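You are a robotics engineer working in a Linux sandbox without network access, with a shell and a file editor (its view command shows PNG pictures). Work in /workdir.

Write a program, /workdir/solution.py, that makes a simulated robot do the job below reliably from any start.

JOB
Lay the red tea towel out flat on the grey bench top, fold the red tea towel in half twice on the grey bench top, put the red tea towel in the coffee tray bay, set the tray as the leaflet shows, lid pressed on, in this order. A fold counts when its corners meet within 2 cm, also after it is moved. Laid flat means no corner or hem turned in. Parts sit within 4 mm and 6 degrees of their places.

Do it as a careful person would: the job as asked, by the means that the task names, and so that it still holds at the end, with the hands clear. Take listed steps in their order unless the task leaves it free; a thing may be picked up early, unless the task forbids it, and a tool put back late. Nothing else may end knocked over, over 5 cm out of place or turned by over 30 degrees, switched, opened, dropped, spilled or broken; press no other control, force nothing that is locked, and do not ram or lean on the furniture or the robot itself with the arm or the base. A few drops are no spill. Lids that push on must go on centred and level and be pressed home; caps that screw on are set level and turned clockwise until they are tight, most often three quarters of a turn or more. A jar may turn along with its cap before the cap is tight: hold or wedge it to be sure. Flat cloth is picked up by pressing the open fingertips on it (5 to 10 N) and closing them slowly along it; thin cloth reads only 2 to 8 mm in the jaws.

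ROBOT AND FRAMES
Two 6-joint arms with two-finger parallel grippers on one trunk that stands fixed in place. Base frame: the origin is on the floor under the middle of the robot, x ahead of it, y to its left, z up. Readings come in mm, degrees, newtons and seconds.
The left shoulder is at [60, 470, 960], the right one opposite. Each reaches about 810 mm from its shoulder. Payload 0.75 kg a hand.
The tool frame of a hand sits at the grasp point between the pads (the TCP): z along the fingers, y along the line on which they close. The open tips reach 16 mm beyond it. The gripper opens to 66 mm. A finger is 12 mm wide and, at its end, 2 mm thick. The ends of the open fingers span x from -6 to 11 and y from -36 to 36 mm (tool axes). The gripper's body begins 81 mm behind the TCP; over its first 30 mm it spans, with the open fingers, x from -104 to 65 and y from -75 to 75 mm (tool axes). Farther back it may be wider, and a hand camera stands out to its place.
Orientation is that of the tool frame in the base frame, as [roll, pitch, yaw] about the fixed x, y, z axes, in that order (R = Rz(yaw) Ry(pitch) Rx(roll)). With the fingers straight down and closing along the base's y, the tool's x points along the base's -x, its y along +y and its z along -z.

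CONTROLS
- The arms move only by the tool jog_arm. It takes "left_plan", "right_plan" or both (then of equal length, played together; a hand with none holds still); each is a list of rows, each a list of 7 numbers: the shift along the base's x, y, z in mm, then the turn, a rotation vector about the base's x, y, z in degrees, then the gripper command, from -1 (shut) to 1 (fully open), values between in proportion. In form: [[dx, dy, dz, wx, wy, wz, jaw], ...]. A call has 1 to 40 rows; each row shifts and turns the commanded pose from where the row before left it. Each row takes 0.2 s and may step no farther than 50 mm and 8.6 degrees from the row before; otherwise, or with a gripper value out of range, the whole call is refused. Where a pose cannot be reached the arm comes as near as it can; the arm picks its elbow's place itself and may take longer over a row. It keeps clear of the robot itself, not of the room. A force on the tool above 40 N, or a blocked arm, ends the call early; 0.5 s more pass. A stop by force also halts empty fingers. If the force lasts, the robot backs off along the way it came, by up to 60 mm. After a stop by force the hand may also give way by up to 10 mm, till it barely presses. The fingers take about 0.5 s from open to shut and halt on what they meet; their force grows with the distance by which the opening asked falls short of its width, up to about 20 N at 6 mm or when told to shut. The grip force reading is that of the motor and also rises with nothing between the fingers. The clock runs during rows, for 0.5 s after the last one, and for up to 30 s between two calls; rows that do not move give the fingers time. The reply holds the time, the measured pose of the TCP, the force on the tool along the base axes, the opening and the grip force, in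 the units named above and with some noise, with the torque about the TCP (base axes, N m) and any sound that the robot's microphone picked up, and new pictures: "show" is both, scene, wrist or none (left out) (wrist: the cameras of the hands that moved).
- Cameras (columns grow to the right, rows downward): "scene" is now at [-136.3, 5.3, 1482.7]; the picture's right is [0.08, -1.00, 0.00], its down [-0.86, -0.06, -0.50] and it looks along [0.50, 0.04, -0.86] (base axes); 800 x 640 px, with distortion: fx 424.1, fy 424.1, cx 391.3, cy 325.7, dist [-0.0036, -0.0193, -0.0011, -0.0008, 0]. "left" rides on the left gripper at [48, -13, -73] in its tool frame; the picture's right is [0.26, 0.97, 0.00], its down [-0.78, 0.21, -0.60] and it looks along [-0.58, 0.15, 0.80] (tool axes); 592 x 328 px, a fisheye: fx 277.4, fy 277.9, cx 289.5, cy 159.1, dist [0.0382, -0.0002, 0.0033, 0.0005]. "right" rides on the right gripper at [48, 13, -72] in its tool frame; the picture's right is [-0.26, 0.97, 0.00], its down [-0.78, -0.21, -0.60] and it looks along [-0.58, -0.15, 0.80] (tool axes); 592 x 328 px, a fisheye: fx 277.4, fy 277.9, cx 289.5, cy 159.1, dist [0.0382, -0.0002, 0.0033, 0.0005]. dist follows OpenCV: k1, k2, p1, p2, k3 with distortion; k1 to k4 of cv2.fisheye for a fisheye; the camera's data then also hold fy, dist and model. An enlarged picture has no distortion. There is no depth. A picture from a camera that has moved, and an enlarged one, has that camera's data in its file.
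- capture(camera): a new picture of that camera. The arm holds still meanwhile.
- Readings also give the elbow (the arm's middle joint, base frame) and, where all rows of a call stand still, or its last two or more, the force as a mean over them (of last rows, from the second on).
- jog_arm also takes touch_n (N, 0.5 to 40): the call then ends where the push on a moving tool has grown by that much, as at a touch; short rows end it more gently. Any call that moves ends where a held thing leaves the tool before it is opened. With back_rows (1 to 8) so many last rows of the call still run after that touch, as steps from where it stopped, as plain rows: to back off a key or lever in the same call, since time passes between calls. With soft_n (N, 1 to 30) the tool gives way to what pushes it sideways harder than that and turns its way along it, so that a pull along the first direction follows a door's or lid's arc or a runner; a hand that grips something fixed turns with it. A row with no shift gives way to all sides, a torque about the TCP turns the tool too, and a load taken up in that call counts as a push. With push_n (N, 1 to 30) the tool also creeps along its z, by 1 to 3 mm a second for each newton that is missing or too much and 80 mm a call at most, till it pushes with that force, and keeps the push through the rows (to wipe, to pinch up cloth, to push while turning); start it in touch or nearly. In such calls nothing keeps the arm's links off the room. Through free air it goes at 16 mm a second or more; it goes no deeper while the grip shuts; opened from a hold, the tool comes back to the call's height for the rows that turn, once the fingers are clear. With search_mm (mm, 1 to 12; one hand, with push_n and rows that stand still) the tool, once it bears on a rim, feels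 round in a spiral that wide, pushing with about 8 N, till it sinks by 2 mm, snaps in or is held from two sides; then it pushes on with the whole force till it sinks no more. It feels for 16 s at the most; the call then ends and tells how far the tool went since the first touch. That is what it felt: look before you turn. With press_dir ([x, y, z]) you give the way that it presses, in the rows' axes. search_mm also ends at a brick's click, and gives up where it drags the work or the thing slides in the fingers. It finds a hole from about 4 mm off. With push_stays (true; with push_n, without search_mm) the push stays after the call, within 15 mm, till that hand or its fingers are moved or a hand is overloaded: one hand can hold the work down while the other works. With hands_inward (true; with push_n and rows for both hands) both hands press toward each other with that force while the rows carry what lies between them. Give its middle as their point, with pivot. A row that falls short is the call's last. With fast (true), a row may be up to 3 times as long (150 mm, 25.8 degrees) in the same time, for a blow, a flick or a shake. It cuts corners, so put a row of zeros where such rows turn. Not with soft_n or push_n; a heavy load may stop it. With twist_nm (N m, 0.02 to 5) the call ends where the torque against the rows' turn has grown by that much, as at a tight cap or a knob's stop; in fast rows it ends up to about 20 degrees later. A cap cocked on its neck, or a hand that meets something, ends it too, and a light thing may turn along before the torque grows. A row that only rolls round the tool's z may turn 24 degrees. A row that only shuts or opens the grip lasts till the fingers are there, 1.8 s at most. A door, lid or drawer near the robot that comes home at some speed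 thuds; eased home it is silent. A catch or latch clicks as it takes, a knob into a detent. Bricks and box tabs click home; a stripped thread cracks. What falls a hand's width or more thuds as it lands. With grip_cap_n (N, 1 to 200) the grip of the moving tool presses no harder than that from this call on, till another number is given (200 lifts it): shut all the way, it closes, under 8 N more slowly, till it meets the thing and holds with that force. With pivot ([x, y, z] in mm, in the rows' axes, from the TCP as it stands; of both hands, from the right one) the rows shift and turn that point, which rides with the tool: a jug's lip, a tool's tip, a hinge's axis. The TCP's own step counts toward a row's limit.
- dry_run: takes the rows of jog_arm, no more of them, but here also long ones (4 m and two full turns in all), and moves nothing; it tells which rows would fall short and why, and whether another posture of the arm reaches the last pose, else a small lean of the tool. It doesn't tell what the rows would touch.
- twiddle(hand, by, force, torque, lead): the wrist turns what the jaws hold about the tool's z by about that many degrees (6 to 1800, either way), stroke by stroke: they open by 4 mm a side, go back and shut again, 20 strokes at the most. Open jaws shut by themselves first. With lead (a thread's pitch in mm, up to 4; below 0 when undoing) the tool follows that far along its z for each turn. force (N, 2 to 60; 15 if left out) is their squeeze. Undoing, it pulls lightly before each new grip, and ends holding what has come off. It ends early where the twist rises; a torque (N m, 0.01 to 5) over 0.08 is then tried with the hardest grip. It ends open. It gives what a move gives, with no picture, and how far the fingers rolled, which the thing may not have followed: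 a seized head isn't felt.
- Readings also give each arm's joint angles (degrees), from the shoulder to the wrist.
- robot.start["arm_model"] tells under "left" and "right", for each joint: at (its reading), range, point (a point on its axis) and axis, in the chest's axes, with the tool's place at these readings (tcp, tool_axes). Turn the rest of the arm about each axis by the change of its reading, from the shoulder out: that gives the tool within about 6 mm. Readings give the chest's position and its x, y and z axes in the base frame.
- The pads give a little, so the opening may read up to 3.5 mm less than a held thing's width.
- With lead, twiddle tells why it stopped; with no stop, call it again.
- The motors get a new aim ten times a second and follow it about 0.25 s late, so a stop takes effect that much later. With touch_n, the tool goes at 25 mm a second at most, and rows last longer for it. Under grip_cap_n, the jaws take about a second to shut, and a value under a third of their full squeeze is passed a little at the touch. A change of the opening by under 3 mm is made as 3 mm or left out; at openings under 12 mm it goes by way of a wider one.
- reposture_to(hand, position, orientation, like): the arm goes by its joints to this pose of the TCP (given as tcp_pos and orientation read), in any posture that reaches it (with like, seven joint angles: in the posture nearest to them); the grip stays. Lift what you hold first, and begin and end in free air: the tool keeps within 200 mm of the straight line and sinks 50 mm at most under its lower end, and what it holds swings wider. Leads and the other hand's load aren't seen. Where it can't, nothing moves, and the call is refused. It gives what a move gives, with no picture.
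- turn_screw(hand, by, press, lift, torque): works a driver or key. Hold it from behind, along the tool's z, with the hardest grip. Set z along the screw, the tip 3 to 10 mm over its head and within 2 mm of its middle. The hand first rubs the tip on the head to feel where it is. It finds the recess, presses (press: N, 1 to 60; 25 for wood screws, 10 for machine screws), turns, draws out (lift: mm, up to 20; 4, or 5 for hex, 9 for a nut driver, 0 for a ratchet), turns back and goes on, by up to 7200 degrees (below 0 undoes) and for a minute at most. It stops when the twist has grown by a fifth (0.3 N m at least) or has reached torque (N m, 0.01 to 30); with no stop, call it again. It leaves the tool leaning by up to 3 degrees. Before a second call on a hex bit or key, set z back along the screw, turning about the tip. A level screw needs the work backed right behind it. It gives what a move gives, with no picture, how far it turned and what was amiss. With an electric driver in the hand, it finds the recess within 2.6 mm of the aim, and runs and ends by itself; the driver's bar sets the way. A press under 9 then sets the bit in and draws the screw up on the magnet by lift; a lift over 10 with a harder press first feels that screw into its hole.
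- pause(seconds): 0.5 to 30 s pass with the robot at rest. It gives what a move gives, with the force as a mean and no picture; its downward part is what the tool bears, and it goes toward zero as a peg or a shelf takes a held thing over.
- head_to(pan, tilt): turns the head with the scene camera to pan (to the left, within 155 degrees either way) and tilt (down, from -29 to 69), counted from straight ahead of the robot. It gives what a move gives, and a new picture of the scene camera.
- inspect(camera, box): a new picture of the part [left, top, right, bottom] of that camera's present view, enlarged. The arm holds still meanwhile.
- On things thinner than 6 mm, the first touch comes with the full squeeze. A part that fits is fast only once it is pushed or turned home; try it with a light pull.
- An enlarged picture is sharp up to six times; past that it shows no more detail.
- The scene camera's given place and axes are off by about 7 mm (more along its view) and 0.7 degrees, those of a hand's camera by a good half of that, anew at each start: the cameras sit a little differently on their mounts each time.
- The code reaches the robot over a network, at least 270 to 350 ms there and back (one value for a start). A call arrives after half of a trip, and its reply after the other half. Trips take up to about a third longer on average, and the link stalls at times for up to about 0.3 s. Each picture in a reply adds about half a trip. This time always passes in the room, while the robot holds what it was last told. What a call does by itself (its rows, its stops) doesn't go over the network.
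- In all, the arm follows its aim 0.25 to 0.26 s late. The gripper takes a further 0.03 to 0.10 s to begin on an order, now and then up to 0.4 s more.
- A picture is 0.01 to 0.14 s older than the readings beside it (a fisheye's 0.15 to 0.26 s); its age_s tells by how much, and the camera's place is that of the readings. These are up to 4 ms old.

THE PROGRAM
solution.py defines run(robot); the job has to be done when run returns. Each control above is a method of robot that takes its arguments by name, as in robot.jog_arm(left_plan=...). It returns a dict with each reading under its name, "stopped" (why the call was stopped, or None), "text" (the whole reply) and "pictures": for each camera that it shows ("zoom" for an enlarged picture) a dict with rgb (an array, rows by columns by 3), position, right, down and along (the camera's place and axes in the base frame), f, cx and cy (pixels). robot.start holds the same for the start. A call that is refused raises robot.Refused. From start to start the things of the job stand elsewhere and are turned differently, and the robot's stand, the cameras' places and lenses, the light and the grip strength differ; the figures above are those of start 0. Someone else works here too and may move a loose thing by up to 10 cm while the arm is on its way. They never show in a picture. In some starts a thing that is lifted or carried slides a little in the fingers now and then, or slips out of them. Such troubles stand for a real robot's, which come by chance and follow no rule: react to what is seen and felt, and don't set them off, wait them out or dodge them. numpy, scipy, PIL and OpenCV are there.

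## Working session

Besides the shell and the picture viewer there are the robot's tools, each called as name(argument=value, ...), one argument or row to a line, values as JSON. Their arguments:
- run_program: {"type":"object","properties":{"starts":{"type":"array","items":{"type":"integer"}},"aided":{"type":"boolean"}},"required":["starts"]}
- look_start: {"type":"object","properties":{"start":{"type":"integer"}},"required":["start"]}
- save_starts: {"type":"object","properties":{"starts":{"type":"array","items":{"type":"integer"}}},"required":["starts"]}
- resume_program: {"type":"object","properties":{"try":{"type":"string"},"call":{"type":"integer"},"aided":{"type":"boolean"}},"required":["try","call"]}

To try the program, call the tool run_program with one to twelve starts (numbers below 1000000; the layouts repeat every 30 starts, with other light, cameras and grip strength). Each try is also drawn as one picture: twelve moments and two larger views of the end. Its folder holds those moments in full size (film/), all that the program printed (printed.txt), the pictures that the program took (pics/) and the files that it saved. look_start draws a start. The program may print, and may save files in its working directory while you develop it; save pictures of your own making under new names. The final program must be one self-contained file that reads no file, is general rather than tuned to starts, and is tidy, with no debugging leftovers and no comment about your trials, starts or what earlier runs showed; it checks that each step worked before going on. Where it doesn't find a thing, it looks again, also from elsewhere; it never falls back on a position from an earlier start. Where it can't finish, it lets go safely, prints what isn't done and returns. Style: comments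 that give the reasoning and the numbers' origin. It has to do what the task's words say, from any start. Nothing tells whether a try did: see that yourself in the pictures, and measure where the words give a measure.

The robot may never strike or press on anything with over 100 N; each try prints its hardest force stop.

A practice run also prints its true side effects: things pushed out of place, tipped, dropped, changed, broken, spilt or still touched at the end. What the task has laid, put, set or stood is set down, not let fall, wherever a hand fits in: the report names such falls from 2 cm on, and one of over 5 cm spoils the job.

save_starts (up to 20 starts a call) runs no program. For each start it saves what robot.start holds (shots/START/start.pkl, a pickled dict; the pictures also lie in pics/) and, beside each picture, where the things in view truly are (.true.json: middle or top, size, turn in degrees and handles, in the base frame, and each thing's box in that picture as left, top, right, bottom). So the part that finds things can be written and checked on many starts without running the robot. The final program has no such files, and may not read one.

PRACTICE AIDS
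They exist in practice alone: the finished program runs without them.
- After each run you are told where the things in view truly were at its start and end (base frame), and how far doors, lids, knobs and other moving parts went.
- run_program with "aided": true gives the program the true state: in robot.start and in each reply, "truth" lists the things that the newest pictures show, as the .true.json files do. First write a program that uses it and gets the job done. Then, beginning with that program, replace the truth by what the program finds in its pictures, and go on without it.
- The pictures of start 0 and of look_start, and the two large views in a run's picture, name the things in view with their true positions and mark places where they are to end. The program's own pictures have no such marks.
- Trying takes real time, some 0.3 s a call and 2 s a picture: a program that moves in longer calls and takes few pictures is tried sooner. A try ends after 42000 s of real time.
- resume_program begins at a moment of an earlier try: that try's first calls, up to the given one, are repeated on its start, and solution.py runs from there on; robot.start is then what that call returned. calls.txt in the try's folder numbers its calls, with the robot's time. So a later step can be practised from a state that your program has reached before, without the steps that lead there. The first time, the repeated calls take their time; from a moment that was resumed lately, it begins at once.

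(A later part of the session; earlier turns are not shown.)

```bash
cd /workdir; cat dev/cloth.py; cat dev/dbg.py; cat dev/m1.py; cat dev/e2.py; cat dev/e12.py; cat dev/wrap.py
```

```text
# ---------------------------------------------------------------------------
# Handling cloth
# ---------------------------------------------------------------------------

AHEAD = vec(1, 0, 0)


def pressing(newtons):
    return dict(push_n=newtons, press_dir=[0, 0, -1])


def holding(arm):
    """Empty jaws shut to 0.0 mm, or stop short of that with no force. One layer of cloth reads 1 to 2 mm."""
    return arm.jaw < -0.9 and arm.width > 0.3 and arm.bot.now[arm.name + "_grasp_force"] > 0.8


def keep(*arms):
    if not all(map(holding, arms)):
        L('   widths',[a.width for a in arms])
        raise Undone("the towel left the fingers")


def travel(arm, p, R, height=880):
    """A way to a pose: straight up to a height that clears everything on the bench, across, and down."""
    start = at_height(arm.p, max(arm.p[2], height)), arm.R
    return [start, *arm.arc(at_height(p, max(p[2], height)), R, start=start), (p, R)]


def reaching(arm, tips, R):
    """The pose with the fingertips at a point, swung outward from R only as far as the reach demands."""
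    for lean in range(0, 60, 3):
        Q = leaning(R, toward(arm.bearing(tips)), lean)
        roll = arm.joints(tips - Q @ TIPS, Q)[5]
        Q = Q @ about_z(np.clip(roll, -165, 165) - roll)
        if arm.reaches(tips - Q @ TIPS, Q):
            break
    return tips - Q @ TIPS, Q


def upright(arm, spot, closing, tilts=(-9, 6), side=None):
    """Fingers closing along a level direction, leaning about it only as far as the reach demands."""
    if side is None:
        side = max(heading(closing) + vec(90, -90), key=lambda side: abs(wrap(side - arm.bearing(spot))))
    outward = toward(side) * np.sign(toward(side) @ (spot - arm.shoulder))
    for lean in range(0, 46, 3):
        R = leaning(down(side), outward, lean)
        if all(arm.reaches(at_height(spot, BENCH - 4) - TIP * R[:, 2], leaning(R, closing, tilt)) for tilt in tilts):
            return R
    raise Undone("it lies out of reach")


def park(bot, *arms):
    """Take hands to the sides, out of the head's view."""
    ways = {}
    for arm in arms:
        p = vec(300, 680 * arm.side, 1040)
        ways[arm] = travel(arm, p, arm.radial(p, 90, np.clip(arm.joints(arm.p, arm.R)[5], -90, 90)), 900)
    bot.move(ways, step=48, twist=8.4)


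def try_pinch(bot, hems, Rs, thick, bias):
    Rs, touch, plans = dict(Rs), {}, {}

    def over(arm, height, tilt=0):
        R = leaning(Rs[arm], hems[arm].inward, tilt)
        return at_height(hems[arm].spot, height) - R @ TIPS, R
    bot.move({arm: travel(arm, *over(arm, BENCH + max(45, hem.eye), -9), 880 if dist(arm.tips, hem.spot) > 50 else 0)
              for arm, hem in hems.items()}, width=FULL_WIDTH, step=45)
    for arm, hem in hems.items():
        arm.calibrate()
        hem.f=hem.align(arm.look(), 32)
    for arm, hem in hems.items():
        # The hand's true lean is off by some degrees, and a finger that hovers catches nothing. So it lands
        # on its inner finger and rolls over until the torque tells that the outer one bears too.
        arm.move(over(arm, BENCH + 25, -9), over(arm, BENCH + 13, -9), step=12, width=hem.width + 6)
        arm.rows(still(arm, 6), **pressing(6))
        arm.rows([[0, 0, 0, *(0.8 * np.cross(hem.inward, UP)), arm.jaw]] * 23, twist_nm=0.15, **pressing(6))
        hem.lv=rotation_vector(arm.R@Rs[arm].T)@np.cross(hem.inward,UP)
        Rs[arm], touch[arm] = arm.R, arm.tips[2]
        arm.move((arm.p + 20 * UP, None), over(arm, touch[arm] + hem.eye), step=12, width=hem.width)
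    for arm, hem in hems.items():
        slope = Rs[arm][2, 1] * flat(Rs[arm][:, 1])
        f=hem.align(arm.look(), 25, lambda p: touch[arm] + (p - arm.tips) @ slope)
        if hem.eye > 14:
            arm.go(*over(arm, touch[arm] + 14), step=15)
        arm.settle(*over(arm, touch[arm] + 6), step=8); L('    ',arm.name[0],'shift',hem.f[:2],f[:2],'level %.1f z %.0f'%(hem.lv,touch[arm]))
        # Closing, the hand follows so that the inner finger keeps its place, and rolls to keep the outer one down.
        widths = np.append(np.linspace(arm.width, 12, 7), [0, 0, 0])
        rolls = np.diff(np.degrees(thick / np.maximum(widths, 14))) + bias * (np.arange(9) == 0)
        plans[arm] = still(arm, 8) + [[*(hem.sweep * less / 2 * hem.inward), *(roll * np.cross(hem.inward, UP)), jaw_for(width)]
                                      for less, roll, width in zip(-np.diff(widths), rolls, widths[1:])]
    bot.rows(plans, **pressing(max(hem.push for hem in hems.values())))
    bot.move({arm: [(arm.p + 30 * UP, None)] for arm in hems}, step=8); [held(a,hems[a]) for a in hems]


def pinch(bot, hems, Rs=None, thick=0.2, bias=0.0, tries=3):
    """Pinch the cloth, {arm: Hem}, and raise it a little. A hand that comes up empty tries again further in."""
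    Rs = Rs or {arm: upright(arm, hem.spot, hem.inward) for arm, hem in hems.items()}
    for _ in range(tries):
        try_pinch(bot, hems, Rs, thick, bias)
        hems = {arm: hem for arm, hem in hems.items() if not holding(arm)}
        if not hems:
            return
        for hem in hems.values():
            hem.depth += 4
    raise Undone("the cloth could not be pinched")


class Pair:
    """Both hands on one edge of the towel, moved as one."""

    def __init__(self, bot, span, Rs):
        """`Rs` are the hands' orientations for when the edge runs from right to left."""
        self.bot, self.span, self.Rs, self.arms = bot, span, Rs, (bot.left, bot.right)

    def pose(self, arm, tips, ahead, lean):
        return reaching(arm, tips, leaning(about_z(ahead) @ self.Rs[arm], toward(ahead), lean))

    def go(self, *way, **how):
        """Waypoints are (the middle between the fingertips, the heading square to the edge, the lean along it)."""
        self.bot.move({arm: [self.pose(arm, middle + arm.side * self.span / 2 * toward(ahead + 90), ahead, lean)
                             for middle, ahead, lean in way] for arm in self.arms}, **how)
        keep(*self.arms)


def drag(bot, paths):
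    """Slide the towel under the shut fingertips, {arm: ten points}. Its layers cling to each other more than to the bench."""
    def pose(arm, p, z):
        return reaching(arm, at_height(p, z), leaning(down(arm.bearing(p) + 180), toward(arm.bearing(p)), 12))
    bot.move({arm: travel(arm, *pose(arm, path[0], BENCH + 40)) for arm, path in paths.items()}, width=0, step=45)
    bot.move({arm: [pose(arm, path[0], BENCH + 12)] for arm, path in paths.items()}, step=10)
    bot.rows({arm: still(arm, 8) for arm in paths}, **pressing(3))
    for k in (1, 4, 7):
        bot.move({arm: [pose(arm, p, arm.tips[2]) for p in path[k:k + 3]] for arm, path in paths.items()}, step=4, **pressing(3))
    bot.move({arm: [(arm.p + 45 * UP, None)] for arm in paths}, step=12)
    park(bot, *paths)


def comb_out(bot, arms, way, length):
    """Open just enough to let the cloth run, and stroke its edge flat in leaving."""
    bot.move({arm: [(arm.p, None)] for arm in arms}, width=16)
    bot.call("pause", seconds=0.5)
    bot.move({arm: [reaching(arm, arm.tips + step, arm.R) for step in
                    (0.45 * length * way - 6 * UP, length * way - 8 * UP, length * way + 30 * UP)] for arm in arms}, step=8)


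def hang(bot, holder, twist):
    """Hold the towel up so that its lowest corner is at a handy height, and return about where that is."""
    def hold(z):
        p = vec(350, 30 * holder.side, z)
        holder.swing(p, about_z(twist * holder.side) @ holder.radial(p, (1400 - z) * 0.18), step=25)
        bot.call("pause", seconds=1)
        keep(holder)
    hold(1400)
    below = holder.p[2] - neck(bot.zoom(at_height(holder.p, 1120), 440), holder.p)[2]
    hold(np.clip(1150 + below, 1340, 1480))
    return at_height(holder.p, max(holder.p[2] - below, 1020))


def catch_pose(arm, p):
    return about_z(-20 * arm.side) @ arm.radial(p, -25, 180)


def wait_pose(arm):
    p = at_height(arm.shoulder + 420 * toward(-38 * arm.side), 1150)
    return p, catch_pose(arm, p)


def neck(view, near):
    """The middle of the hanging towel 20 mm above its lowest point, on the upright plane through `near`."""
    points = hanging_outline(view, near)
    low, across = lowest(points), np.cross(UP, unit(flat(near - view.position)))
    band = (points[(np.abs(points[:, 2] - low[2] - 20) < 3) & (np.hypot(*(points - low)[:, :2].T) < 60)] - low) @ across
    return low + 20 * UP + across * (band.min(initial=20) + band.max(initial=-20)) / 2


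def catch(bot, arm, holder, twist, deeper):
    """Take the lowest corner of the hanging towel. Returns how far below the holder it hung, or 0."""
    spot = hang(bot, holder, twist)
    plumb = holder.p; z0=spot[2]
    R = catch_pose(arm, spot)
    ahead = unit(flat(R[:, 2]))
    across = np.cross(UP, ahead)
    # The hand's true place is centimetres off up here, so it goes by its own camera: four looks from
    # side to side, of which only those count that show the corner between the fingers.
    origins, rays = [], []
    for k in range(9):
        arm.go(spot - 110 * ahead + (0, 25, -42, 42)[len(rays)] * across - 30 * UP, R, width=FULL_WIDTH)
        view = arm.look()
        seen = neck(view, spot)
        if abs((view.position + 95 * unit(seen - view.position) - arm.p) @ R[:, 1]) < 27 and abs(seen[2] - spot[2]) < 45:
            origins.append(view.position)
            rays.append(unit(seen - view.position))
            seen, miss = meet(origins, rays) if len(rays) > 1 else (seen, 0)
        spot = np.clip(seen, at_height(plumb - 130, 990), plumb + (130, 130, -90))
        if len(rays) == 4:
            break
    arm.go(spot - 50 * ahead - 42 * UP, R)
    grasp = neck(arm.look(), spot) + deeper * ahead
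    arm.move((grasp - 45 * UP - 30 * ahead, R), (grasp - 45 * UP, R), (grasp - 15 * UP, R), step=20)
    arm.go(grasp, R, step=8)
    arm.grip(0); arm.look(); C=corners(bot); L(_n[0],'  catch',arm.name[0],'z0 %.0f'%z0,spot,'k %d miss %.1f len %.0f w %.1f'%(k,miss,plumb[2]-spot[2],arm.width),'true d',np.sort(np.linalg.norm(C-holder.p,axis=1)).round(),np.linalg.norm(C-arm.p,axis=1).min().round())
    if holding(arm):
        return plumb[2] - spot[2]
    arm.grip(FULL_WIDTH)
    arm.go(spot - 110 * ahead - 50 * UP, R)
    return 0


def hand_over(bot, holder, taker):
    """The holder lets go, beside the other hand so that the towel falls clear of it."""
    high, low = vec(360, 110 * holder.side, 1300), vec(360, 110 * taker.side, 1200)
    bot.move({holder: holder.arc(high, holder.radial(high, 30)), taker: taker.arc(low, taker.radial(low, 35, 60 * taker.side))})
    holder.grip(FULL_WIDTH)
    holder.go(holder.p - 90 * toward(holder.bearing(high)))
    p = vec(380, 60 * taker.side, 1320)
    taker.swing(p, taker.radial(p, 20))
import pickle
np.set_printoptions(precision=1,suppress=True,linewidth=170)
_f=open('log.txt','w'); _n=[0]
def L(*a): print(*a,file=_f,flush=True)
_call=Bot.call
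def _c(self,control,**k):
    r=_call(self,control,**k); _n[0]+=1
    if r.get('stopped'): L('   STOP',_n[0],r['stopped'][:100])
    for l in r['text'].split('\n'):
        if 'sound' in l or 'short' in l: L('   ',_n[0],l[:140])
    for a in ('left','right'):
        q=self.now[a+'_joint angles']; bad=q[5]<0 or abs(q[4])>170
        if bad!=_flip.get(a,False): L('   FLIP',_n[0],a,q); _flip[a]=bad
    return r
_flip={}; P={}
Bot.call=_c
def st(a,tag=''): L(_n[0],tag,a.bot.now['clock'],a.name[0],'p',a.p,'F',a.force,'w',a.width,a.bot.now[a.name+'_grasp_force'])
def towel(b):
    t=[x for x in b.now.get('truth',[]) if x['name']=='red tea towel']
    return t[0] if t else None
def pt(b,tag=''):
    t=towel(b); L(_n[0],tag,'t=%.0f'%b.now['clock'],t and ' '.join('%d,%d,%d'%(c[0],c[1],c[2]-740) for c in t['own_corners'])+' top %d open %.2f'%(t['top_z']-740,t['lies_open']))
def corners(b): return np.array(towel(b)['own_corners'],float) if towel(b) else np.zeros((4,3))
def near(b,p):
    C=corners(b); return flat(C[np.argmin(np.hypot(*(C-p)[:,:2].T))])
def thing(b,n): return [x for x in b.now['truth'] if x['name']==n][0]
def look(b,tag,yc=-30):
    v=b.zoom(vec(430,yc,740),400); s=Spread(v); pt(b,tag)
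    L('  area %.0f'%(s.area/1000),[(c.point[:2].astype(int).tolist(),int(c.angle),int(c.blunt)) for c in s.corners]); return s
_k=[0]
def dbg(im): _k[0]+=1; cv2.imwrite('dbg%03d.png'%_k[0],im)
def show(v,item,curves=None):
    im=v.rgb[...,::-1].copy()
    for c,col in ((curves,(255,0,255)),(item.shape.outline(item.pose[None],v.position),(0,255,0))):
        if c is not None:
            for p in v.pixel(c).reshape(-1,2):
                if abs(p).max()<2000: cv2.circle(im,tuple(int(x) for x in p*16),12,col,-1,cv2.LINE_AA,4)
    _k[0]+=1; cv2.imwrite('dbg%03d_%03d.jpg'%(_k[0],_n[0]),im)
def tr(b,item,goal):
    if 'truth' not in b.now: return
    T=[x for x in b.now['truth'] if x['name'] in('espresso cup','sugar pot','milk flask','sugar pot lid') and (x['name']=='sugar pot lid')==(item.kind=='lid')]; t=[x for x in b.now['truth'] if x['name']=='coffee tray']
    if not T or not t: return
    c=(item.top+item.foot)/2; x=min(T,key=lambda x:dist(x['centre'],c)); rings=placed(RINGS,[*t[0]['centre'][:2],t[0]['yaw']+90]); ring=min(rings,key=lambda r:dist(r,goal.top))
    tt=vec(*x['centre'])-at_height(ring,(goal.top+goal.foot)[2]/2); L('      true',tt,x['foot_top_z'] if item.kind=='lid' and 'foot_top_z' in x else '','tilt',x['tilt'],'%.0f'%item.tilt,'ERR',c-(goal.top+goal.foot)/2-tt)
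def drawn(v,curves):
    im=v.rgb[...,::-1].copy()
    for p in np.nan_to_num(v.pixel(curves).reshape(-1,2)):
        if abs(p).max()<2000: cv2.circle(im,tuple(int(x) for x in p*16),12,(255,0,255),-1,cv2.LINE_AA,4)
    return im
def pf(b,tag='',*_):
    if 'truth' not in b.now: return
    if not towel(b) or tag in('held','down'): b.call('capture',camera='scene')
    t=towel(b)
    if not t: return
    C=corners(b); D=np.linalg.norm(C[:,None]-C,axis=2); o=np.sort(D[np.triu_indices(4,1)])
    y=[x for x in b.now['truth'] if x['name']=='coffee tray bay']; K=np.array(t['corners'])[:,:2]
    L(_n[0],tag,'t=%.0f'%b.now['clock'],' '.join('%d,%d,%d'%(c[0],c[1],c[2]-740) for c in C),'top %d open %.2f'%(t['top_z']-740,t['lies_open']),'GAP',*(o[[0,1,5]].round() if o[5]<100 else o[:2].round()),*(['bay',K.min(0)-y[0]['top'][:2],K.max(0)-y[0]['top'][:2]] if y and tag[:3]=='BAY' else []))
SITES={265.4:([440.4,52.2,.4],[659.6,-27.5,-.1],218,290,87,[422.7,589.3,-6.4],-4),361.8:([489.2,-104.4,-.5],[711,-187.1,-1.7],268,293,0,[482.7,426,-2.9],-4.7),
882.6:([413.8,-43.5,-.6],[632.9,-121.3,-2],236,290,0,[412.9,515,-.3],11.6),408.8:([460,7.6,.7],[699.3,-87.2,-.3],237,290,43,[451.4,569.9,-1.8],4.7),
247.8:([397.1,-154.1,.3],[623.6,-242.8,-1.2],222,284,-21,[425.7,380.8,5.8],2.2),266.9:([447.5,-96.9,-.2],[675.8,-194.1,-2.1],225,290,0,[448.7,450.3,-1.2],10)}
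def resumed(b):
    b.call('head_to',pan=8,tilt=47); t=np.array(thing(b,'coffee tray')['centre'][:2])
    home,leaflet,edge,near,middle,tray,e=min(SITES.values(),key=lambda s:dist(s[5],t))
    s=Site.__new__(Site); s.bot=b; s.home,s.leaflet,s.tray=vec(*home),vec(*leaflet),vec(*tray); s.edge,s.near,s.middle,s.aside=edge,near,middle,home[1]+545
    b.scene_error[2]=e; return s
def crease(view,end,h,width,half):
    u=toward(h); M=sample(view,votes(view),grid(at_height(end-half*u,BENCH+2),u,toward(h+90),60,int(width/2))); n=M.shape[1]
    return np.array([half+60-int(np.argmin(M[:,k].sum(1).cumsum())) for k in (slice(n-45,n-15),slice(15,45))])
def held(a,hem):
    a.look()
    if not towel(a.bot): return
    C=corners(a.bot); C=C[np.linalg.norm(C-a.tips,axis=1)<70]; s=np.sign(a.R[:,1]@hem.inward)
    L('     HOLD',a.name[0],'d%d'%hem.depth,'w %.1f f %.0f'%(a.width,a.bot.now[a.name+'_grasp_force']),*['(%.0f %.0f %.0f)'%tuple((c-a.tips)@a.R*(1,s,-1)) for c in C])
def uv(b,h,tag=''):
    if not towel(b): return
    C=corners(b); z=C[:,2]-740; C=(C-C[np.argmin(z+1e-3*np.arange(4))])@about_z(h); D=np.linalg.norm(C[:,None]-C,axis=2)
    L(_n[0],tag,'UV',*['(%.0f %.0f %.0f)'%(c[0],c[1],k) for c,k in zip(C,z)],'top %d MAX %.0f'%(towel(b)['top_z']-740,D.max()))
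def run(robot):
    P.update(PARAMS)
    bot=Bot(robot); site=Site(bot); holder=None
    for k in range(4):
        if bot.now['clock']>900: break
        try:
            sheet=lay_flat(bot,site,holder); L('FLAT',_n[0],bot.now['clock'])
            strip=first_fold(bot,site,sheet); pf(bot,'FOLD1')
            if strip.length>410 or strip.width>162: raise Undone('strip')
            strip=slew(bot,site,strip); pf(bot,'SLEWED')
            packet=second_fold(bot,site,strip); uv(bot,packet.ahead,'FOLD2'); return
        except Undone as e:
            L(_n[0],'UNDONE',e); holder=one_hand(bot)
def run(robot):
    P.update(PARAMS)
    bot=Bot(robot); site=resumed(bot); sheet=site.towel()
    if sheet.area>80000:
        strip=first_fold(bot,site,sheet); pf(bot,'FOLD1')
    else: strip=Piece(sheet,90)
    packet=second_fold(bot,site,strip); uv(bot,packet.ahead,'FOLD2')
def run(robot):
    P.update(PARAMS)
    bot=Bot(robot); site=resumed(bot); uv(bot,90,'START')
    put_in_bay(bot,site,Piece(site.towel(),90)); uv(bot,0,'BAY')
_run=run
def run(robot):
    try: _run(robot)
    except Exception:
        import traceback; L(traceback.format_exc()[-900:])
```

```bash
cd /workdir; cat dev/see.py; cat dev/spread.py
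```

```text
# ---------------------------------------------------------------------------
# Seeing the towel
# ---------------------------------------------------------------------------

# The towel's size when it lies flat, measured in the head's picture.
LENGTH, WIDTH = 392.0, 295.0


class Undone(Exception):
    """A step did not come out as it should."""


def red(view):
    """Red cloth: green and blue both far under red and close to each other, unlike wood."""
    r, g, b = np.moveaxis(cv2.GaussianBlur(view.rgb, (0, 0), 0.8).astype(np.float32) + 4, -1, 0)
    mask = (r - g > 0.17 * r) & (np.abs(g - b) < 0.33 * (r - g)) & (r > 35)
    return cv2.morphologyEx(mask.astype(np.uint8), cv2.MORPH_OPEN, np.ones((3, 3), np.uint8))


def votes(view):
    """1 on cloth, -1 on bare bench, 0 where the dark fingers hide which it is."""
    cloth, light = red(view), view.rgb.max(2)
    bare = (light > 0.4 * np.percentile(light, 90)) & (cloth == 0)
    return cloth.astype(np.float32) - cv2.erode(bare.astype(np.uint8), np.ones((3, 3), np.uint8))


def sample(view, image, points):
    uv = view.pixel(points).astype(np.float32)
    return cv2.remap(image, uv[..., 0], uv[..., 1], cv2.INTER_LINEAR)


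def grid(origin, u, v, rows, columns):
    """Points a millimetre apart, so many to either side of an origin along two directions."""
    a, b = np.mgrid[-rows:rows + 1, -columns:columns + 1]
    return origin + a[..., None] * u + b[..., None] * v


def outlines(mask, least=150):
    """Outlines of the patches of a mask, the largest first."""
    found = cv2.findContours(mask, cv2.RETR_EXTERNAL, cv2.CHAIN_APPROX_NONE)[0]
    return [c[:, 0].astype(float) for c in sorted(found, key=cv2.contourArea, reverse=True)
            if cv2.contourArea(c) >= least]


def meet(origins, rays):
    """The point nearest to some rays, and by how much the farthest of them misses it."""
    across = [np.eye(3) - np.outer(d, d) for d in rays]
    point = np.linalg.solve(sum(across), sum(A @ o for A, o in zip(across, origins)))
    return point, max(np.linalg.norm(A @ (point - o)) for A, o in zip(across, origins))


def hanging_outline(view, plumb):
    """The outline of the hanging towel, on the upright plane through `plumb` that faces the camera."""
    facing = unit(flat(plumb - view.position))
    for outline in outlines(red(view)):
        d = view.ray(outline)
        points = view.position + d * ((plumb - view.position) @ facing / np.maximum(d @ facing, 0.05))[:, None]
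        if np.hypot(*(points - plumb)[:, :2].T).min() < 90:
            return points
    raise Undone("the hanging towel is not in sight")


def lowest(points):
    return points[points[:, 2] < points[:, 2].min() + 1].mean(0)


class Corner:
    """A vertex of the towel's outline with the directions of the two edges that leave it."""

    def __init__(self, ring, i):
        self.tip, self.legs, middles = ring[i], [], []
        for way in (1, -1):
            leg = ring[(i + way * np.arange(5, 28)) % len(ring)]
            along = np.linalg.svd(leg - leg.mean(0))[2][0]
            self.legs.append(along * np.sign(along @ (leg[-1] - leg[0])))
            middles.append(leg.mean(0))
        self.angle = float(np.degrees(np.arccos(np.clip(self.legs[0] @ self.legs[1], -1, 1))))
        self.point = meet(middles, self.legs)[0] if 40 < self.angle < 140 else self.tip
        self.blunt = dist(self.point, self.tip)


class Spread:
    """The towel as it lies on the bench: its outline, a point every 2 mm, and the corners of that."""

    def __init__(self, view):
        self.view = view
        patches = [view.on_level(outline, BENCH + 2) for outline in outlines(red(view))]
        patches = [p for p in patches if (abs(np.median(p, 0)[:2] - (480, 100)) < (330, 700)).all()]
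        if not patches:
            raise Undone("the towel is not in sight on the bench")
        outline = ndimage.gaussian_filter1d(patches[0], 1.5, axis=0, mode="wrap")
        run = np.concatenate([[0], np.cumsum(np.linalg.norm(np.diff(outline, axis=0), axis=1))])
        ring = np.column_stack([np.interp(np.arange(0, run[-1], 2), run, outline[:, k]) for k in range(3)])
        area = cv2.contourArea(ring[:, :2].astype(np.float32), oriented=True)
        self.ring, self.area = ring if area > 0 else ring[::-1], abs(area)
        back, on = self.ring - np.roll(self.ring, 12, 0), np.roll(self.ring, -12, 0) - self.ring
        bend = np.degrees(np.arctan2(np.cross(back, on)[:, 2], (back * on).sum(1)))
        sharpest = (bend == ndimage.maximum_filter1d(bend, 25, mode="wrap")) & (bend > 35)
        self.corners = [Corner(self.ring, i) for i in np.flatnonzero(sharpest)]

    def depth(self, point):
        """How far a point lies inside the outline."""
        return cv2.pointPolygonTest(self.ring[:, :2].astype(np.float32), (float(point[0]), float(point[1])), True)

    def quad(self, ahead=0):
        """The corners near left, near right, far left and far right, looking along a heading."""
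        if len(self.corners) < 4:
            raise Undone("the towel does not show four corners")
        return [max(self.corners, key=lambda c: c.point @ toward(ahead + off)) for off in (135, -135, 45, -45)]


class Hem:
    """Where to pinch a hem: `along` mm from its corner, the inner finger `depth` mm onto the cloth."""

    eye, sweep, push = 14, 1, 6

    def __init__(self, corner, leg, other_leg, along=22, depth=24):
        self.corner, self.leg, self.other_leg = flat(corner), unit(flat(leg)), unit(flat(other_leg))
        self.inward = np.cross(UP, self.leg) * np.sign(np.cross(UP, self.leg) @ self.other_leg)
        self.along, self.depth = along, depth
        self.shift = np.zeros(3)    # from where the head saw it to where the hand does

    width = property(lambda self: self.depth + 13)
    spot = property(lambda self: self.corner + self.along * self.leg + (self.depth - self.width / 2) * self.inward)
    grasp = property(lambda self: self.corner + self.along * self.leg + self.depth * self.inward)

    def align(self, view, reach, level=lambda p: BENCH + 2):
        """Move the corner to where a picture shows it; `level` gives the bench's height in that camera's frame."""
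        wedge = grid(self.corner, self.leg, self.other_leg, 80, 80)
        off = grid(np.zeros(2), vec(1, 0), vec(0, 1), 80, 80)
        seen = sample(view, votes(view), wedge + np.multiply.outer(level(wedge), UP))
        gain = seen[::-1, ::-1].cumsum(0).cumsum(1)[::-1, ::-1] - 0.1 * (off * off).sum(-1)
        best = np.unravel_index(np.argmax(np.where(abs(off).max(-1) <= reach, gain, -np.inf)), gain.shape)
        shift = wedge[best] - self.corner
        self.corner, self.shift = wedge[best], self.shift + shift
        return shift

    def to_crease(self, view):
        """How far inward from the corner the cloth ends, as it shows against the bench."""
        band = grid(self.corner + 40 * self.leg + 200 * self.inward + (BENCH + 2) * UP, self.inward, self.leg, 100, 15)
        return 100 + int(np.argmax(sample(view, votes(view), band).sum(1).cumsum()))


class Patch(Hem):
    """Where to pinch with both fingers on the cloth, which needs no aim."""

    def __init__(self, spot, closing):
        super().__init__(spot - 17 * closing, np.cross(UP, closing), closing, 0, 47)

    def align(self, view, reach, level=None):
        return np.zeros(3)


class Ridge(Hem):
    """Where to pinch up the line that halves the cloth: `along` mm in from where that line meets the edge."""

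    eye, sweep, push, width = 85, 0, 11, 50
    spot = property(lambda self: self.corner + self.along * self.leg)

    def __init__(self, end, into, across, length, along=22):
        super().__init__(end, into, across, along)
        self.half = int(length / 2)

    def align(self, view, reach, level=lambda p: BENCH + 2):
        def profile(origin, way, across, length):
            band = grid(origin, way, across, length, 15)
            return sample(view, votes(view), band + np.multiply.outer(level(band), UP)).sum(1).cumsum()
        across = profile(self.corner + 50 * self.leg, self.inward, self.leg, self.half + reach)
        along = profile(self.corner, self.leg, self.inward, reach)
        ends = np.argmin(across[:3 * reach]) - reach, np.argmax(across[-3 * reach:]) + 1 - 2 * reach
        shift = np.mean(ends) * self.inward + (np.argmin(along) - reach) * self.leg; L('      ends',ends)
        self.corner, self.shift = self.corner + shift, self.shift + shift
        return shift


def creases(view, points):
    """How plainly an edge runs along the rows of a grid of points, 0 to 1. A hem shows as a thin line even on cloth."""
    strip = sample(view, np.log(view.rgb.astype(np.float32) + 10), points)
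    step = np.linalg.norm(ndimage.gaussian_filter(strip, (2.5, 1, 0), order=(0, 1, 0)), axis=2)
    return np.clip((step / np.median(step) - 2) / 3, 0, 1)


def hem_shows(view, start, way, length):
    """How much of a hem can be followed from a corner, 0 to 1."""
    seen = creases(view, grid(start + length / 2 * way, way, np.cross(UP, way), length // 2, 50))[::4]
    best = -0.3 * abs(np.arange(-50, 51.0))
    for row in seen:
        best = row + np.maximum(best, ndimage.maximum_filter1d(best, 3) - 0.15)
    return best.max() / len(seen)


def find_end(view, guess, ahead, width, reach=70):
    """The middle of a free end of the cloth and the heading in which it points, found by its three edges."""
    seen, half = votes(view), int(width / 2)
    a, b = np.mgrid[-55:56, -half - 10:half + 11]
    outside = np.maximum(a, abs(b) - width / 2)
    template = np.where(abs(outside) < 10, -np.sign(outside), 0).astype(np.float32)

    def match(ahead):
        u, v = toward(ahead), toward(ahead + 90)
        plan = sample(view, seen, grid(at_height(guess, BENCH + 2), u, v, 55 + reach, half + 10 + reach))
        _, score, _, (j, i) = cv2.minMaxLoc(cv2.matchTemplate(plan, template, cv2.TM_CCORR))
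        return score / abs(template).sum(), flat(guess) + (i - reach) * u + (j - reach) * v, ahead
    score, end, ahead = max(map(match, ahead + np.arange(-24, 25)), key=lambda found: found[0]); L('   end %.2f'%score,end[:2],'%.0f'%ahead,'guess off',(end-guess)[:2])
    if score < 0.3:
        raise Undone("the towel's far end does not lie flat")
    return end, ahead


class Piece:
    """The folded towel as the head sees it: the least rectangle round it, lengthwise along about a heading."""

    def __init__(self, spread, ahead):
        def extent(ahead):
            return np.percentile(spread.ring @ about_z(ahead)[:, :2], (3, 97), axis=0)
        self.spread = spread
        self.ahead = min(ahead + np.arange(-40, 40, 0.5), key=lambda ahead: np.ptp(extent(ahead), axis=0).prod())
        self.u, self.v = toward(self.ahead), toward(self.ahead + 90)
        self.length, self.width = np.ptp(extent(self.ahead), axis=0)
        self.middle = extent(self.ahead).mean(0) @ (self.u, self.v); L('   piece',self.middle[:2],'%.0f  %.0f x %.0f fill %.3f'%(self.ahead,self.length,self.width,spread.area/self.length/self.width))
# ---------------------------------------------------------------------------
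# The work place
# ---------------------------------------------------------------------------

class Site:
    """The tray, the leaflet, and the patch of bench where the towel is worked.

    Both hands reach the bench only where the tray stands, so the tray goes to the left for that time."""

    def __init__(self, bot):
        self.bot = bot
        park(bot, bot.left, bot.right)
        bot.call("head_to", pan=-5, tilt=50)
        edges = Edges(bot.scene)
        tray, merit = search(edges, TRAY_EDGES, lattice(range(330, 560, 8), range(-250, 150, 8), range(-8, 9, 4)), [5, 5, 2])
        self.home = self.tray = calibrate_scene(bot, tray)
        bot.call("head_to", pan=8, tilt=47)
        self.leaflet, merit = search(Edges(bot.scene), LEAFLET_EDGES, self.home * (1, 1, 0)
                                     + lattice(range(130, 330, 8), range(-220, 60, 8), range(-12, 13, 3)), [5, 5, 2])
        x, y, _ = self.home
        self.edge = x - 150 - self.bench_beyond(vec(x - 150, y + 100, BENCH), -AHEAD)
        self.aside = y + np.clip(self.bench_beyond(vec(x + 170, y + 300, BENCH), toward(90)) + 120, 400, 545)
        # The near hem lies where the hands clear the platform, and the far one keeps off the leaflet's foot.
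        self.near = max(self.edge + 25, min(290, self.leaflet[0] - 50 - WIDTH))
        self.middle = float(np.clip(0, y + 35, self.aside - 185 - LENGTH / 2 - 30))
        L('site',self.home,self.leaflet,'%.2f edge %.0f aside %.0f near %.0f middle %.0f'%(merit,self.edge,self.aside-y,self.near,self.middle))

    def bench_beyond(self, start, way):
        """How far the pale bench top shows from a point on it in a direction."""
        view = self.bot.scene
        band = grid(start + 300 * way, way, np.cross(UP, way), 300, 60)
        light = np.percentile(sample(view, view.rgb.min(2).astype(np.float32), band), 80, axis=1)
        return float(np.count_nonzero(light > 0.62 * np.percentile(light[:200], 90)))

    def towel(self):
        """The towel as the head sees it: first anywhere on the bench, then enlarged."""
        self.bot.call("capture", camera="scene")
        ring = Spread(self.bot.scene).ring
        pixels = self.bot.scene.pixel(ring)
        return Spread(self.bot.zoom((ring.min(0) + ring.max(0)) / 2, (np.ptp(pixels, axis=0) * (1, 1.25)).max() + 60))

    def pull_tray(self, arm, wall, y):
        """Draw the tray along by the left (1) or the right (-1) wall until its middle is at y. Pushed, it would slew."""
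        start = at_height(placed(vec(0, 182.5 * wall, 0), self.tray), 757)
        end = vec(self.home[0], y + 182.5 * wall, 759)
        def pose(tips):
            R = upright(arm, tips, toward(90), [0], 180)
            return tips - R @ TIPS, R
        arm.move(*travel(arm, *pose(start + 45 * UP)), width=56, step=45)
        arm.settle(*pose(start + 25 * UP), within=3, tries=2)
        arm.go(*pose(start), step=12)
        arm.grip(0, grip_cap_n=200); w=arm.width
        if arm.width > 3:
            arm.move(*[pose(tips) for tips in np.linspace(start, end, 7)[1:]], step=20)
            self.tray = vec(self.home[0], arm.tips[1] - 182.5 * wall, 0)
        arm.grip(24)
        arm.go(arm.p + 45 * UP, step=15); L(_n[0],'  tray w',w,self.tray)

    def see_tray(self):
        self.bot.call("head_to", pan=8 + 25 * (self.tray[1] > 200), tilt=47)
        self.tray, m = find_tray(self.bot, self.tray); L('   tray seen',self.tray,'%.2f'%m)

    is_clear = property(lambda self: self.tray[1] > self.aside - 35)

    def clear(self):
        """Take the tray aside."""
        for _ in range(4):
            if self.is_clear:
                return
            self.pull_tray(self.bot.left, 1, self.aside)
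            park(self.bot, self.bot.left)
            self.see_tray()
            self.bot.call("head_to", pan=8, tilt=47)
        raise Undone("the tray would not slide aside")


# ---------------------------------------------------------------------------
# Laying the towel out
# ---------------------------------------------------------------------------

def pick_up(bot, site):
    """Pinch the towel wherever it lies. Returns the hand that holds it."""
    for attempt in range(6):
        heap = site.towel()
        spots = heap.ring.mean(0) + RANDOM.normal(0, 25 + 10 * attempt, (30, 3)) * (1, 1, 0)
        spot = max(spots, key=lambda p: min(heap.depth(p), 45) - 0.2 * dist(p, (400, p[1])))
        arm = bot.left if spot[1] > -40 else bot.right
        try:
            pinch(bot, {arm: Patch(spot, toward(arm.bearing(spot) + 90 + (0, 35, -35)[attempt % 3]))}, thick=2, tries=1)
            return arm
        except Undone:
            arm.grip(FULL_WIDTH)
            park(bot, arm)
    raise Undone("the towel could not be picked up")


def take_diagonal(bot, site, holder):
    """Get two opposite corners into the hands. What hangs lowest is a corner, and from there the opposite one."""
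    holder.go(*reaching(holder, at_height(holder.tips, max(holder.tips[2], 1020)), holder.R), step=25)
    p = vec(380, np.clip(holder.p[1], -60, 280), 1350)
    holder.swing(p, holder.radial(p, 10), step=30)
    keep(holder)
    for _ in range(6):
        taker = bot.right if holder is bot.left else bot.left
        if holder is bot.right:
            site.clear()
        taker.swing(*wait_pose(taker), step=45, width=FULL_WIDTH)
        for twist, deeper in ((0, -4), (22, 6), (-20, -14), (10, 0)):
            length = catch(bot, taker, holder, twist, deeper)
            if length:
                break
        else:
            break
        if length > LENGTH - 5 and site.is_clear:
            return
        hand_over(bot, holder, taker)
        holder = taker
    raise Undone("two opposite corners could not be caught")


def lay_triangle(bot, site):
    """Stretch the diagonal and lay it down, both halves trailing."""
    arms = bot.left, bot.right
    x, y = max(site.near, 290), max(site.middle, site.home[1] + 75)
    ways = {arm: vec(350, y + 130 * arm.side, 1200) for arm in arms}
    bot.move({arm: arm.arc(p, arm.radial(p, 25, -125 * arm.side)) for arm, p in ways.items()}, step=25)
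    pair = Pair(bot, 455, {arm: down(-90 * arm.side) for arm in arms})
    bot.move({arm: arm.arc(*pair.pose(arm, vec(x + 30, y + 160 * arm.side, 1085), 0, 25)) for arm in arms}, step=25)
    pair.go((vec(x + 30, y, 1085), 0, 25), step=12); bot.zoom(vec(x+30,y,980),400)
    pair.go(*[(vec(x + dx, y, BENCH + z), 0, 25) for dx, z in ((-20, 250), (20, 200), (115, 115), (235, 35))], step=20)
    pair.span = 425     # let go under tension, the cloth would spring back in a heap
    pair.go((vec(x + 255, y, BENCH + 28), 0, 25), step=10)


def let_go(bot, arm):
    arm.grip(40)
    arm.move((arm.p + vec(0, 30 * arm.side, 10), None), (arm.p + vec(0, 30 * arm.side, 80), None))
    park(bot, arm)


def take_long_hem(bot, site):
    """Each tip of the triangle shares a long hem with the farther hand. The other hand takes the uppermost tip."""
    triangle, choices = site.towel(), []; pt(bot,'triangle')
    for tip in triangle.corners:
        keeper, arm = sorted((bot.left, bot.right), key=lambda arm: -dist(arm.tips, tip.point))
        legs = sorted(tip.legs, key=lambda leg: -leg @ (keeper.tips - tip.point))
        if 60 < tip.angle < 120 and tip.point[0] < keeper.tips[0] - 110 and 0.72 < dist(keeper.tips, tip.point) / LENGTH < 1.05:
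            choices.append((hem_shows(triangle.view, tip.point, legs[0], 230), keeper, arm, Hem(tip.point, *legs, depth=26))); L('   tip',tip.point[:2],'ang %.0f blunt %.0f d %.0f shows %.2f'%(tip.angle,tip.blunt,dist(keeper.tips,tip.point),choices[-1][0]))
    shows, keeper, arm, hem = max(choices, key=lambda choice: choice[0], default=(0, None, None, None))
    if shows < 0.7:
        raise Undone("no tip of the triangle lies free")
    let_go(bot, arm)
    pinch(bot, {arm: hem})
    return Pair(bot, LENGTH - hem.along - 10, {either: down(90 * arm.side) for either in (arm, keeper)})


def lay_sheet(bot, site, pair):
    """Hang the towel from its long hem and draw it down onto the bench, away from the robot.

    The way starts shallow, which bends the bottom hem back before it bears weight and could tuck under."""
    hang, span = WIDTH - 24, pair.span
    def at(x, z, lean=15):
        return vec(site.near + x, site.middle, BENCH + z), 0, lean
    pair.span = span - 25
    pair.go(at(60, hang + 70), step=25)
    pair.span = span
    pair.go(at(-20, hang + 50), step=15); bot.zoom(vec(site.near-20,site.middle,920),400)
    pair.go(at(-63, hang + 30), at(-63, hang + 14), step=12)
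    bot.call("pause", seconds=1)
    pair.go(at(40, hang - 32), at(hang - 22, 30, 10), at(hang - 4, 20, 10), step=15); bot.zoom(vec(430,site.middle,740),300)
    comb_out(bot, pair.arms, AHEAD, 36)
    park(bot, *pair.arms)


def flaws(sheet):
    """By how many mm the outline falls short of a flat towel's, at its worst corner or side."""
    a, b, c, d = corners = sheet.quad()
    sides = [LENGTH - dist(a.point, b.point), LENGTH - dist(c.point, d.point), WIDTH - dist(a.point, c.point), WIDTH - dist(b.point, d.point)]
    L('   sides short',np.array(sides),'blunt',np.array([k.blunt for k in corners]),'ang',np.array([k.angle for k in corners]).round(),'area %.3f'%(sheet.area/LENGTH/WIDTH),len(sheet.corners))
    return max(*sides, *[1.5 * k.blunt for k in corners], 200 * (1 - sheet.area / LENGTH / WIDTH))


def take_near_hem(bot, sheet):
    """Pinch the near long hem at both of its corners."""
    a, b, _, _ = sheet.quad()
    if dist(a.point, b.point) < LENGTH - 60 or abs(heading(a.point - b.point) - 90) > 25:
        raise Undone("the near hem does not lie free")
    hems = {arm: Hem(c.point, *sorted(c.legs, key=lambda leg: leg[0]), along=22 + max(0, c.blunt - 5))
            for arm, c in ((bot.left, a), (bot.right, b))}
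    pinch(bot, hems)
    return Pair(bot, LENGTH - 2 - sum(hem.along for hem in hems.values()), {arm: down(90 * arm.side) for arm in hems}), hems


def one_hand(bot):
    """After a mishap: free all hands but one that still holds the towel, and return that one."""
    holder = max((arm for arm in (bot.left, bot.right) if holding(arm)), key=lambda arm: RANDOM.random(), default=None)
    for arm in (bot.left, bot.right):
        if arm is not holder:
            let_go(bot, arm)
    return holder


def lay_flat(bot, site, holder=None):
    """Laying by the near hem turns the towel over, so what was creased in the fingers then hangs free."""
    take_diagonal(bot, site, holder or pick_up(bot, site)); L(_n[0],'DIAGONAL',bot.now['clock'])
    lay_triangle(bot, site); L(_n[0],'TRIANGLE')
    pair = take_long_hem(bot, site); L(_n[0],'LONG HEM')
    for _ in range(4):
        lay_sheet(bot, site, pair)
        sheet = site.towel(); pt(bot,'SHEET')
        if flaws(sheet) < 11:
            return sheet
        pair, _ = take_near_hem(bot, sheet); L(_n[0],'NEAR HEM')
    raise Undone("the towel does not lie flat")
```

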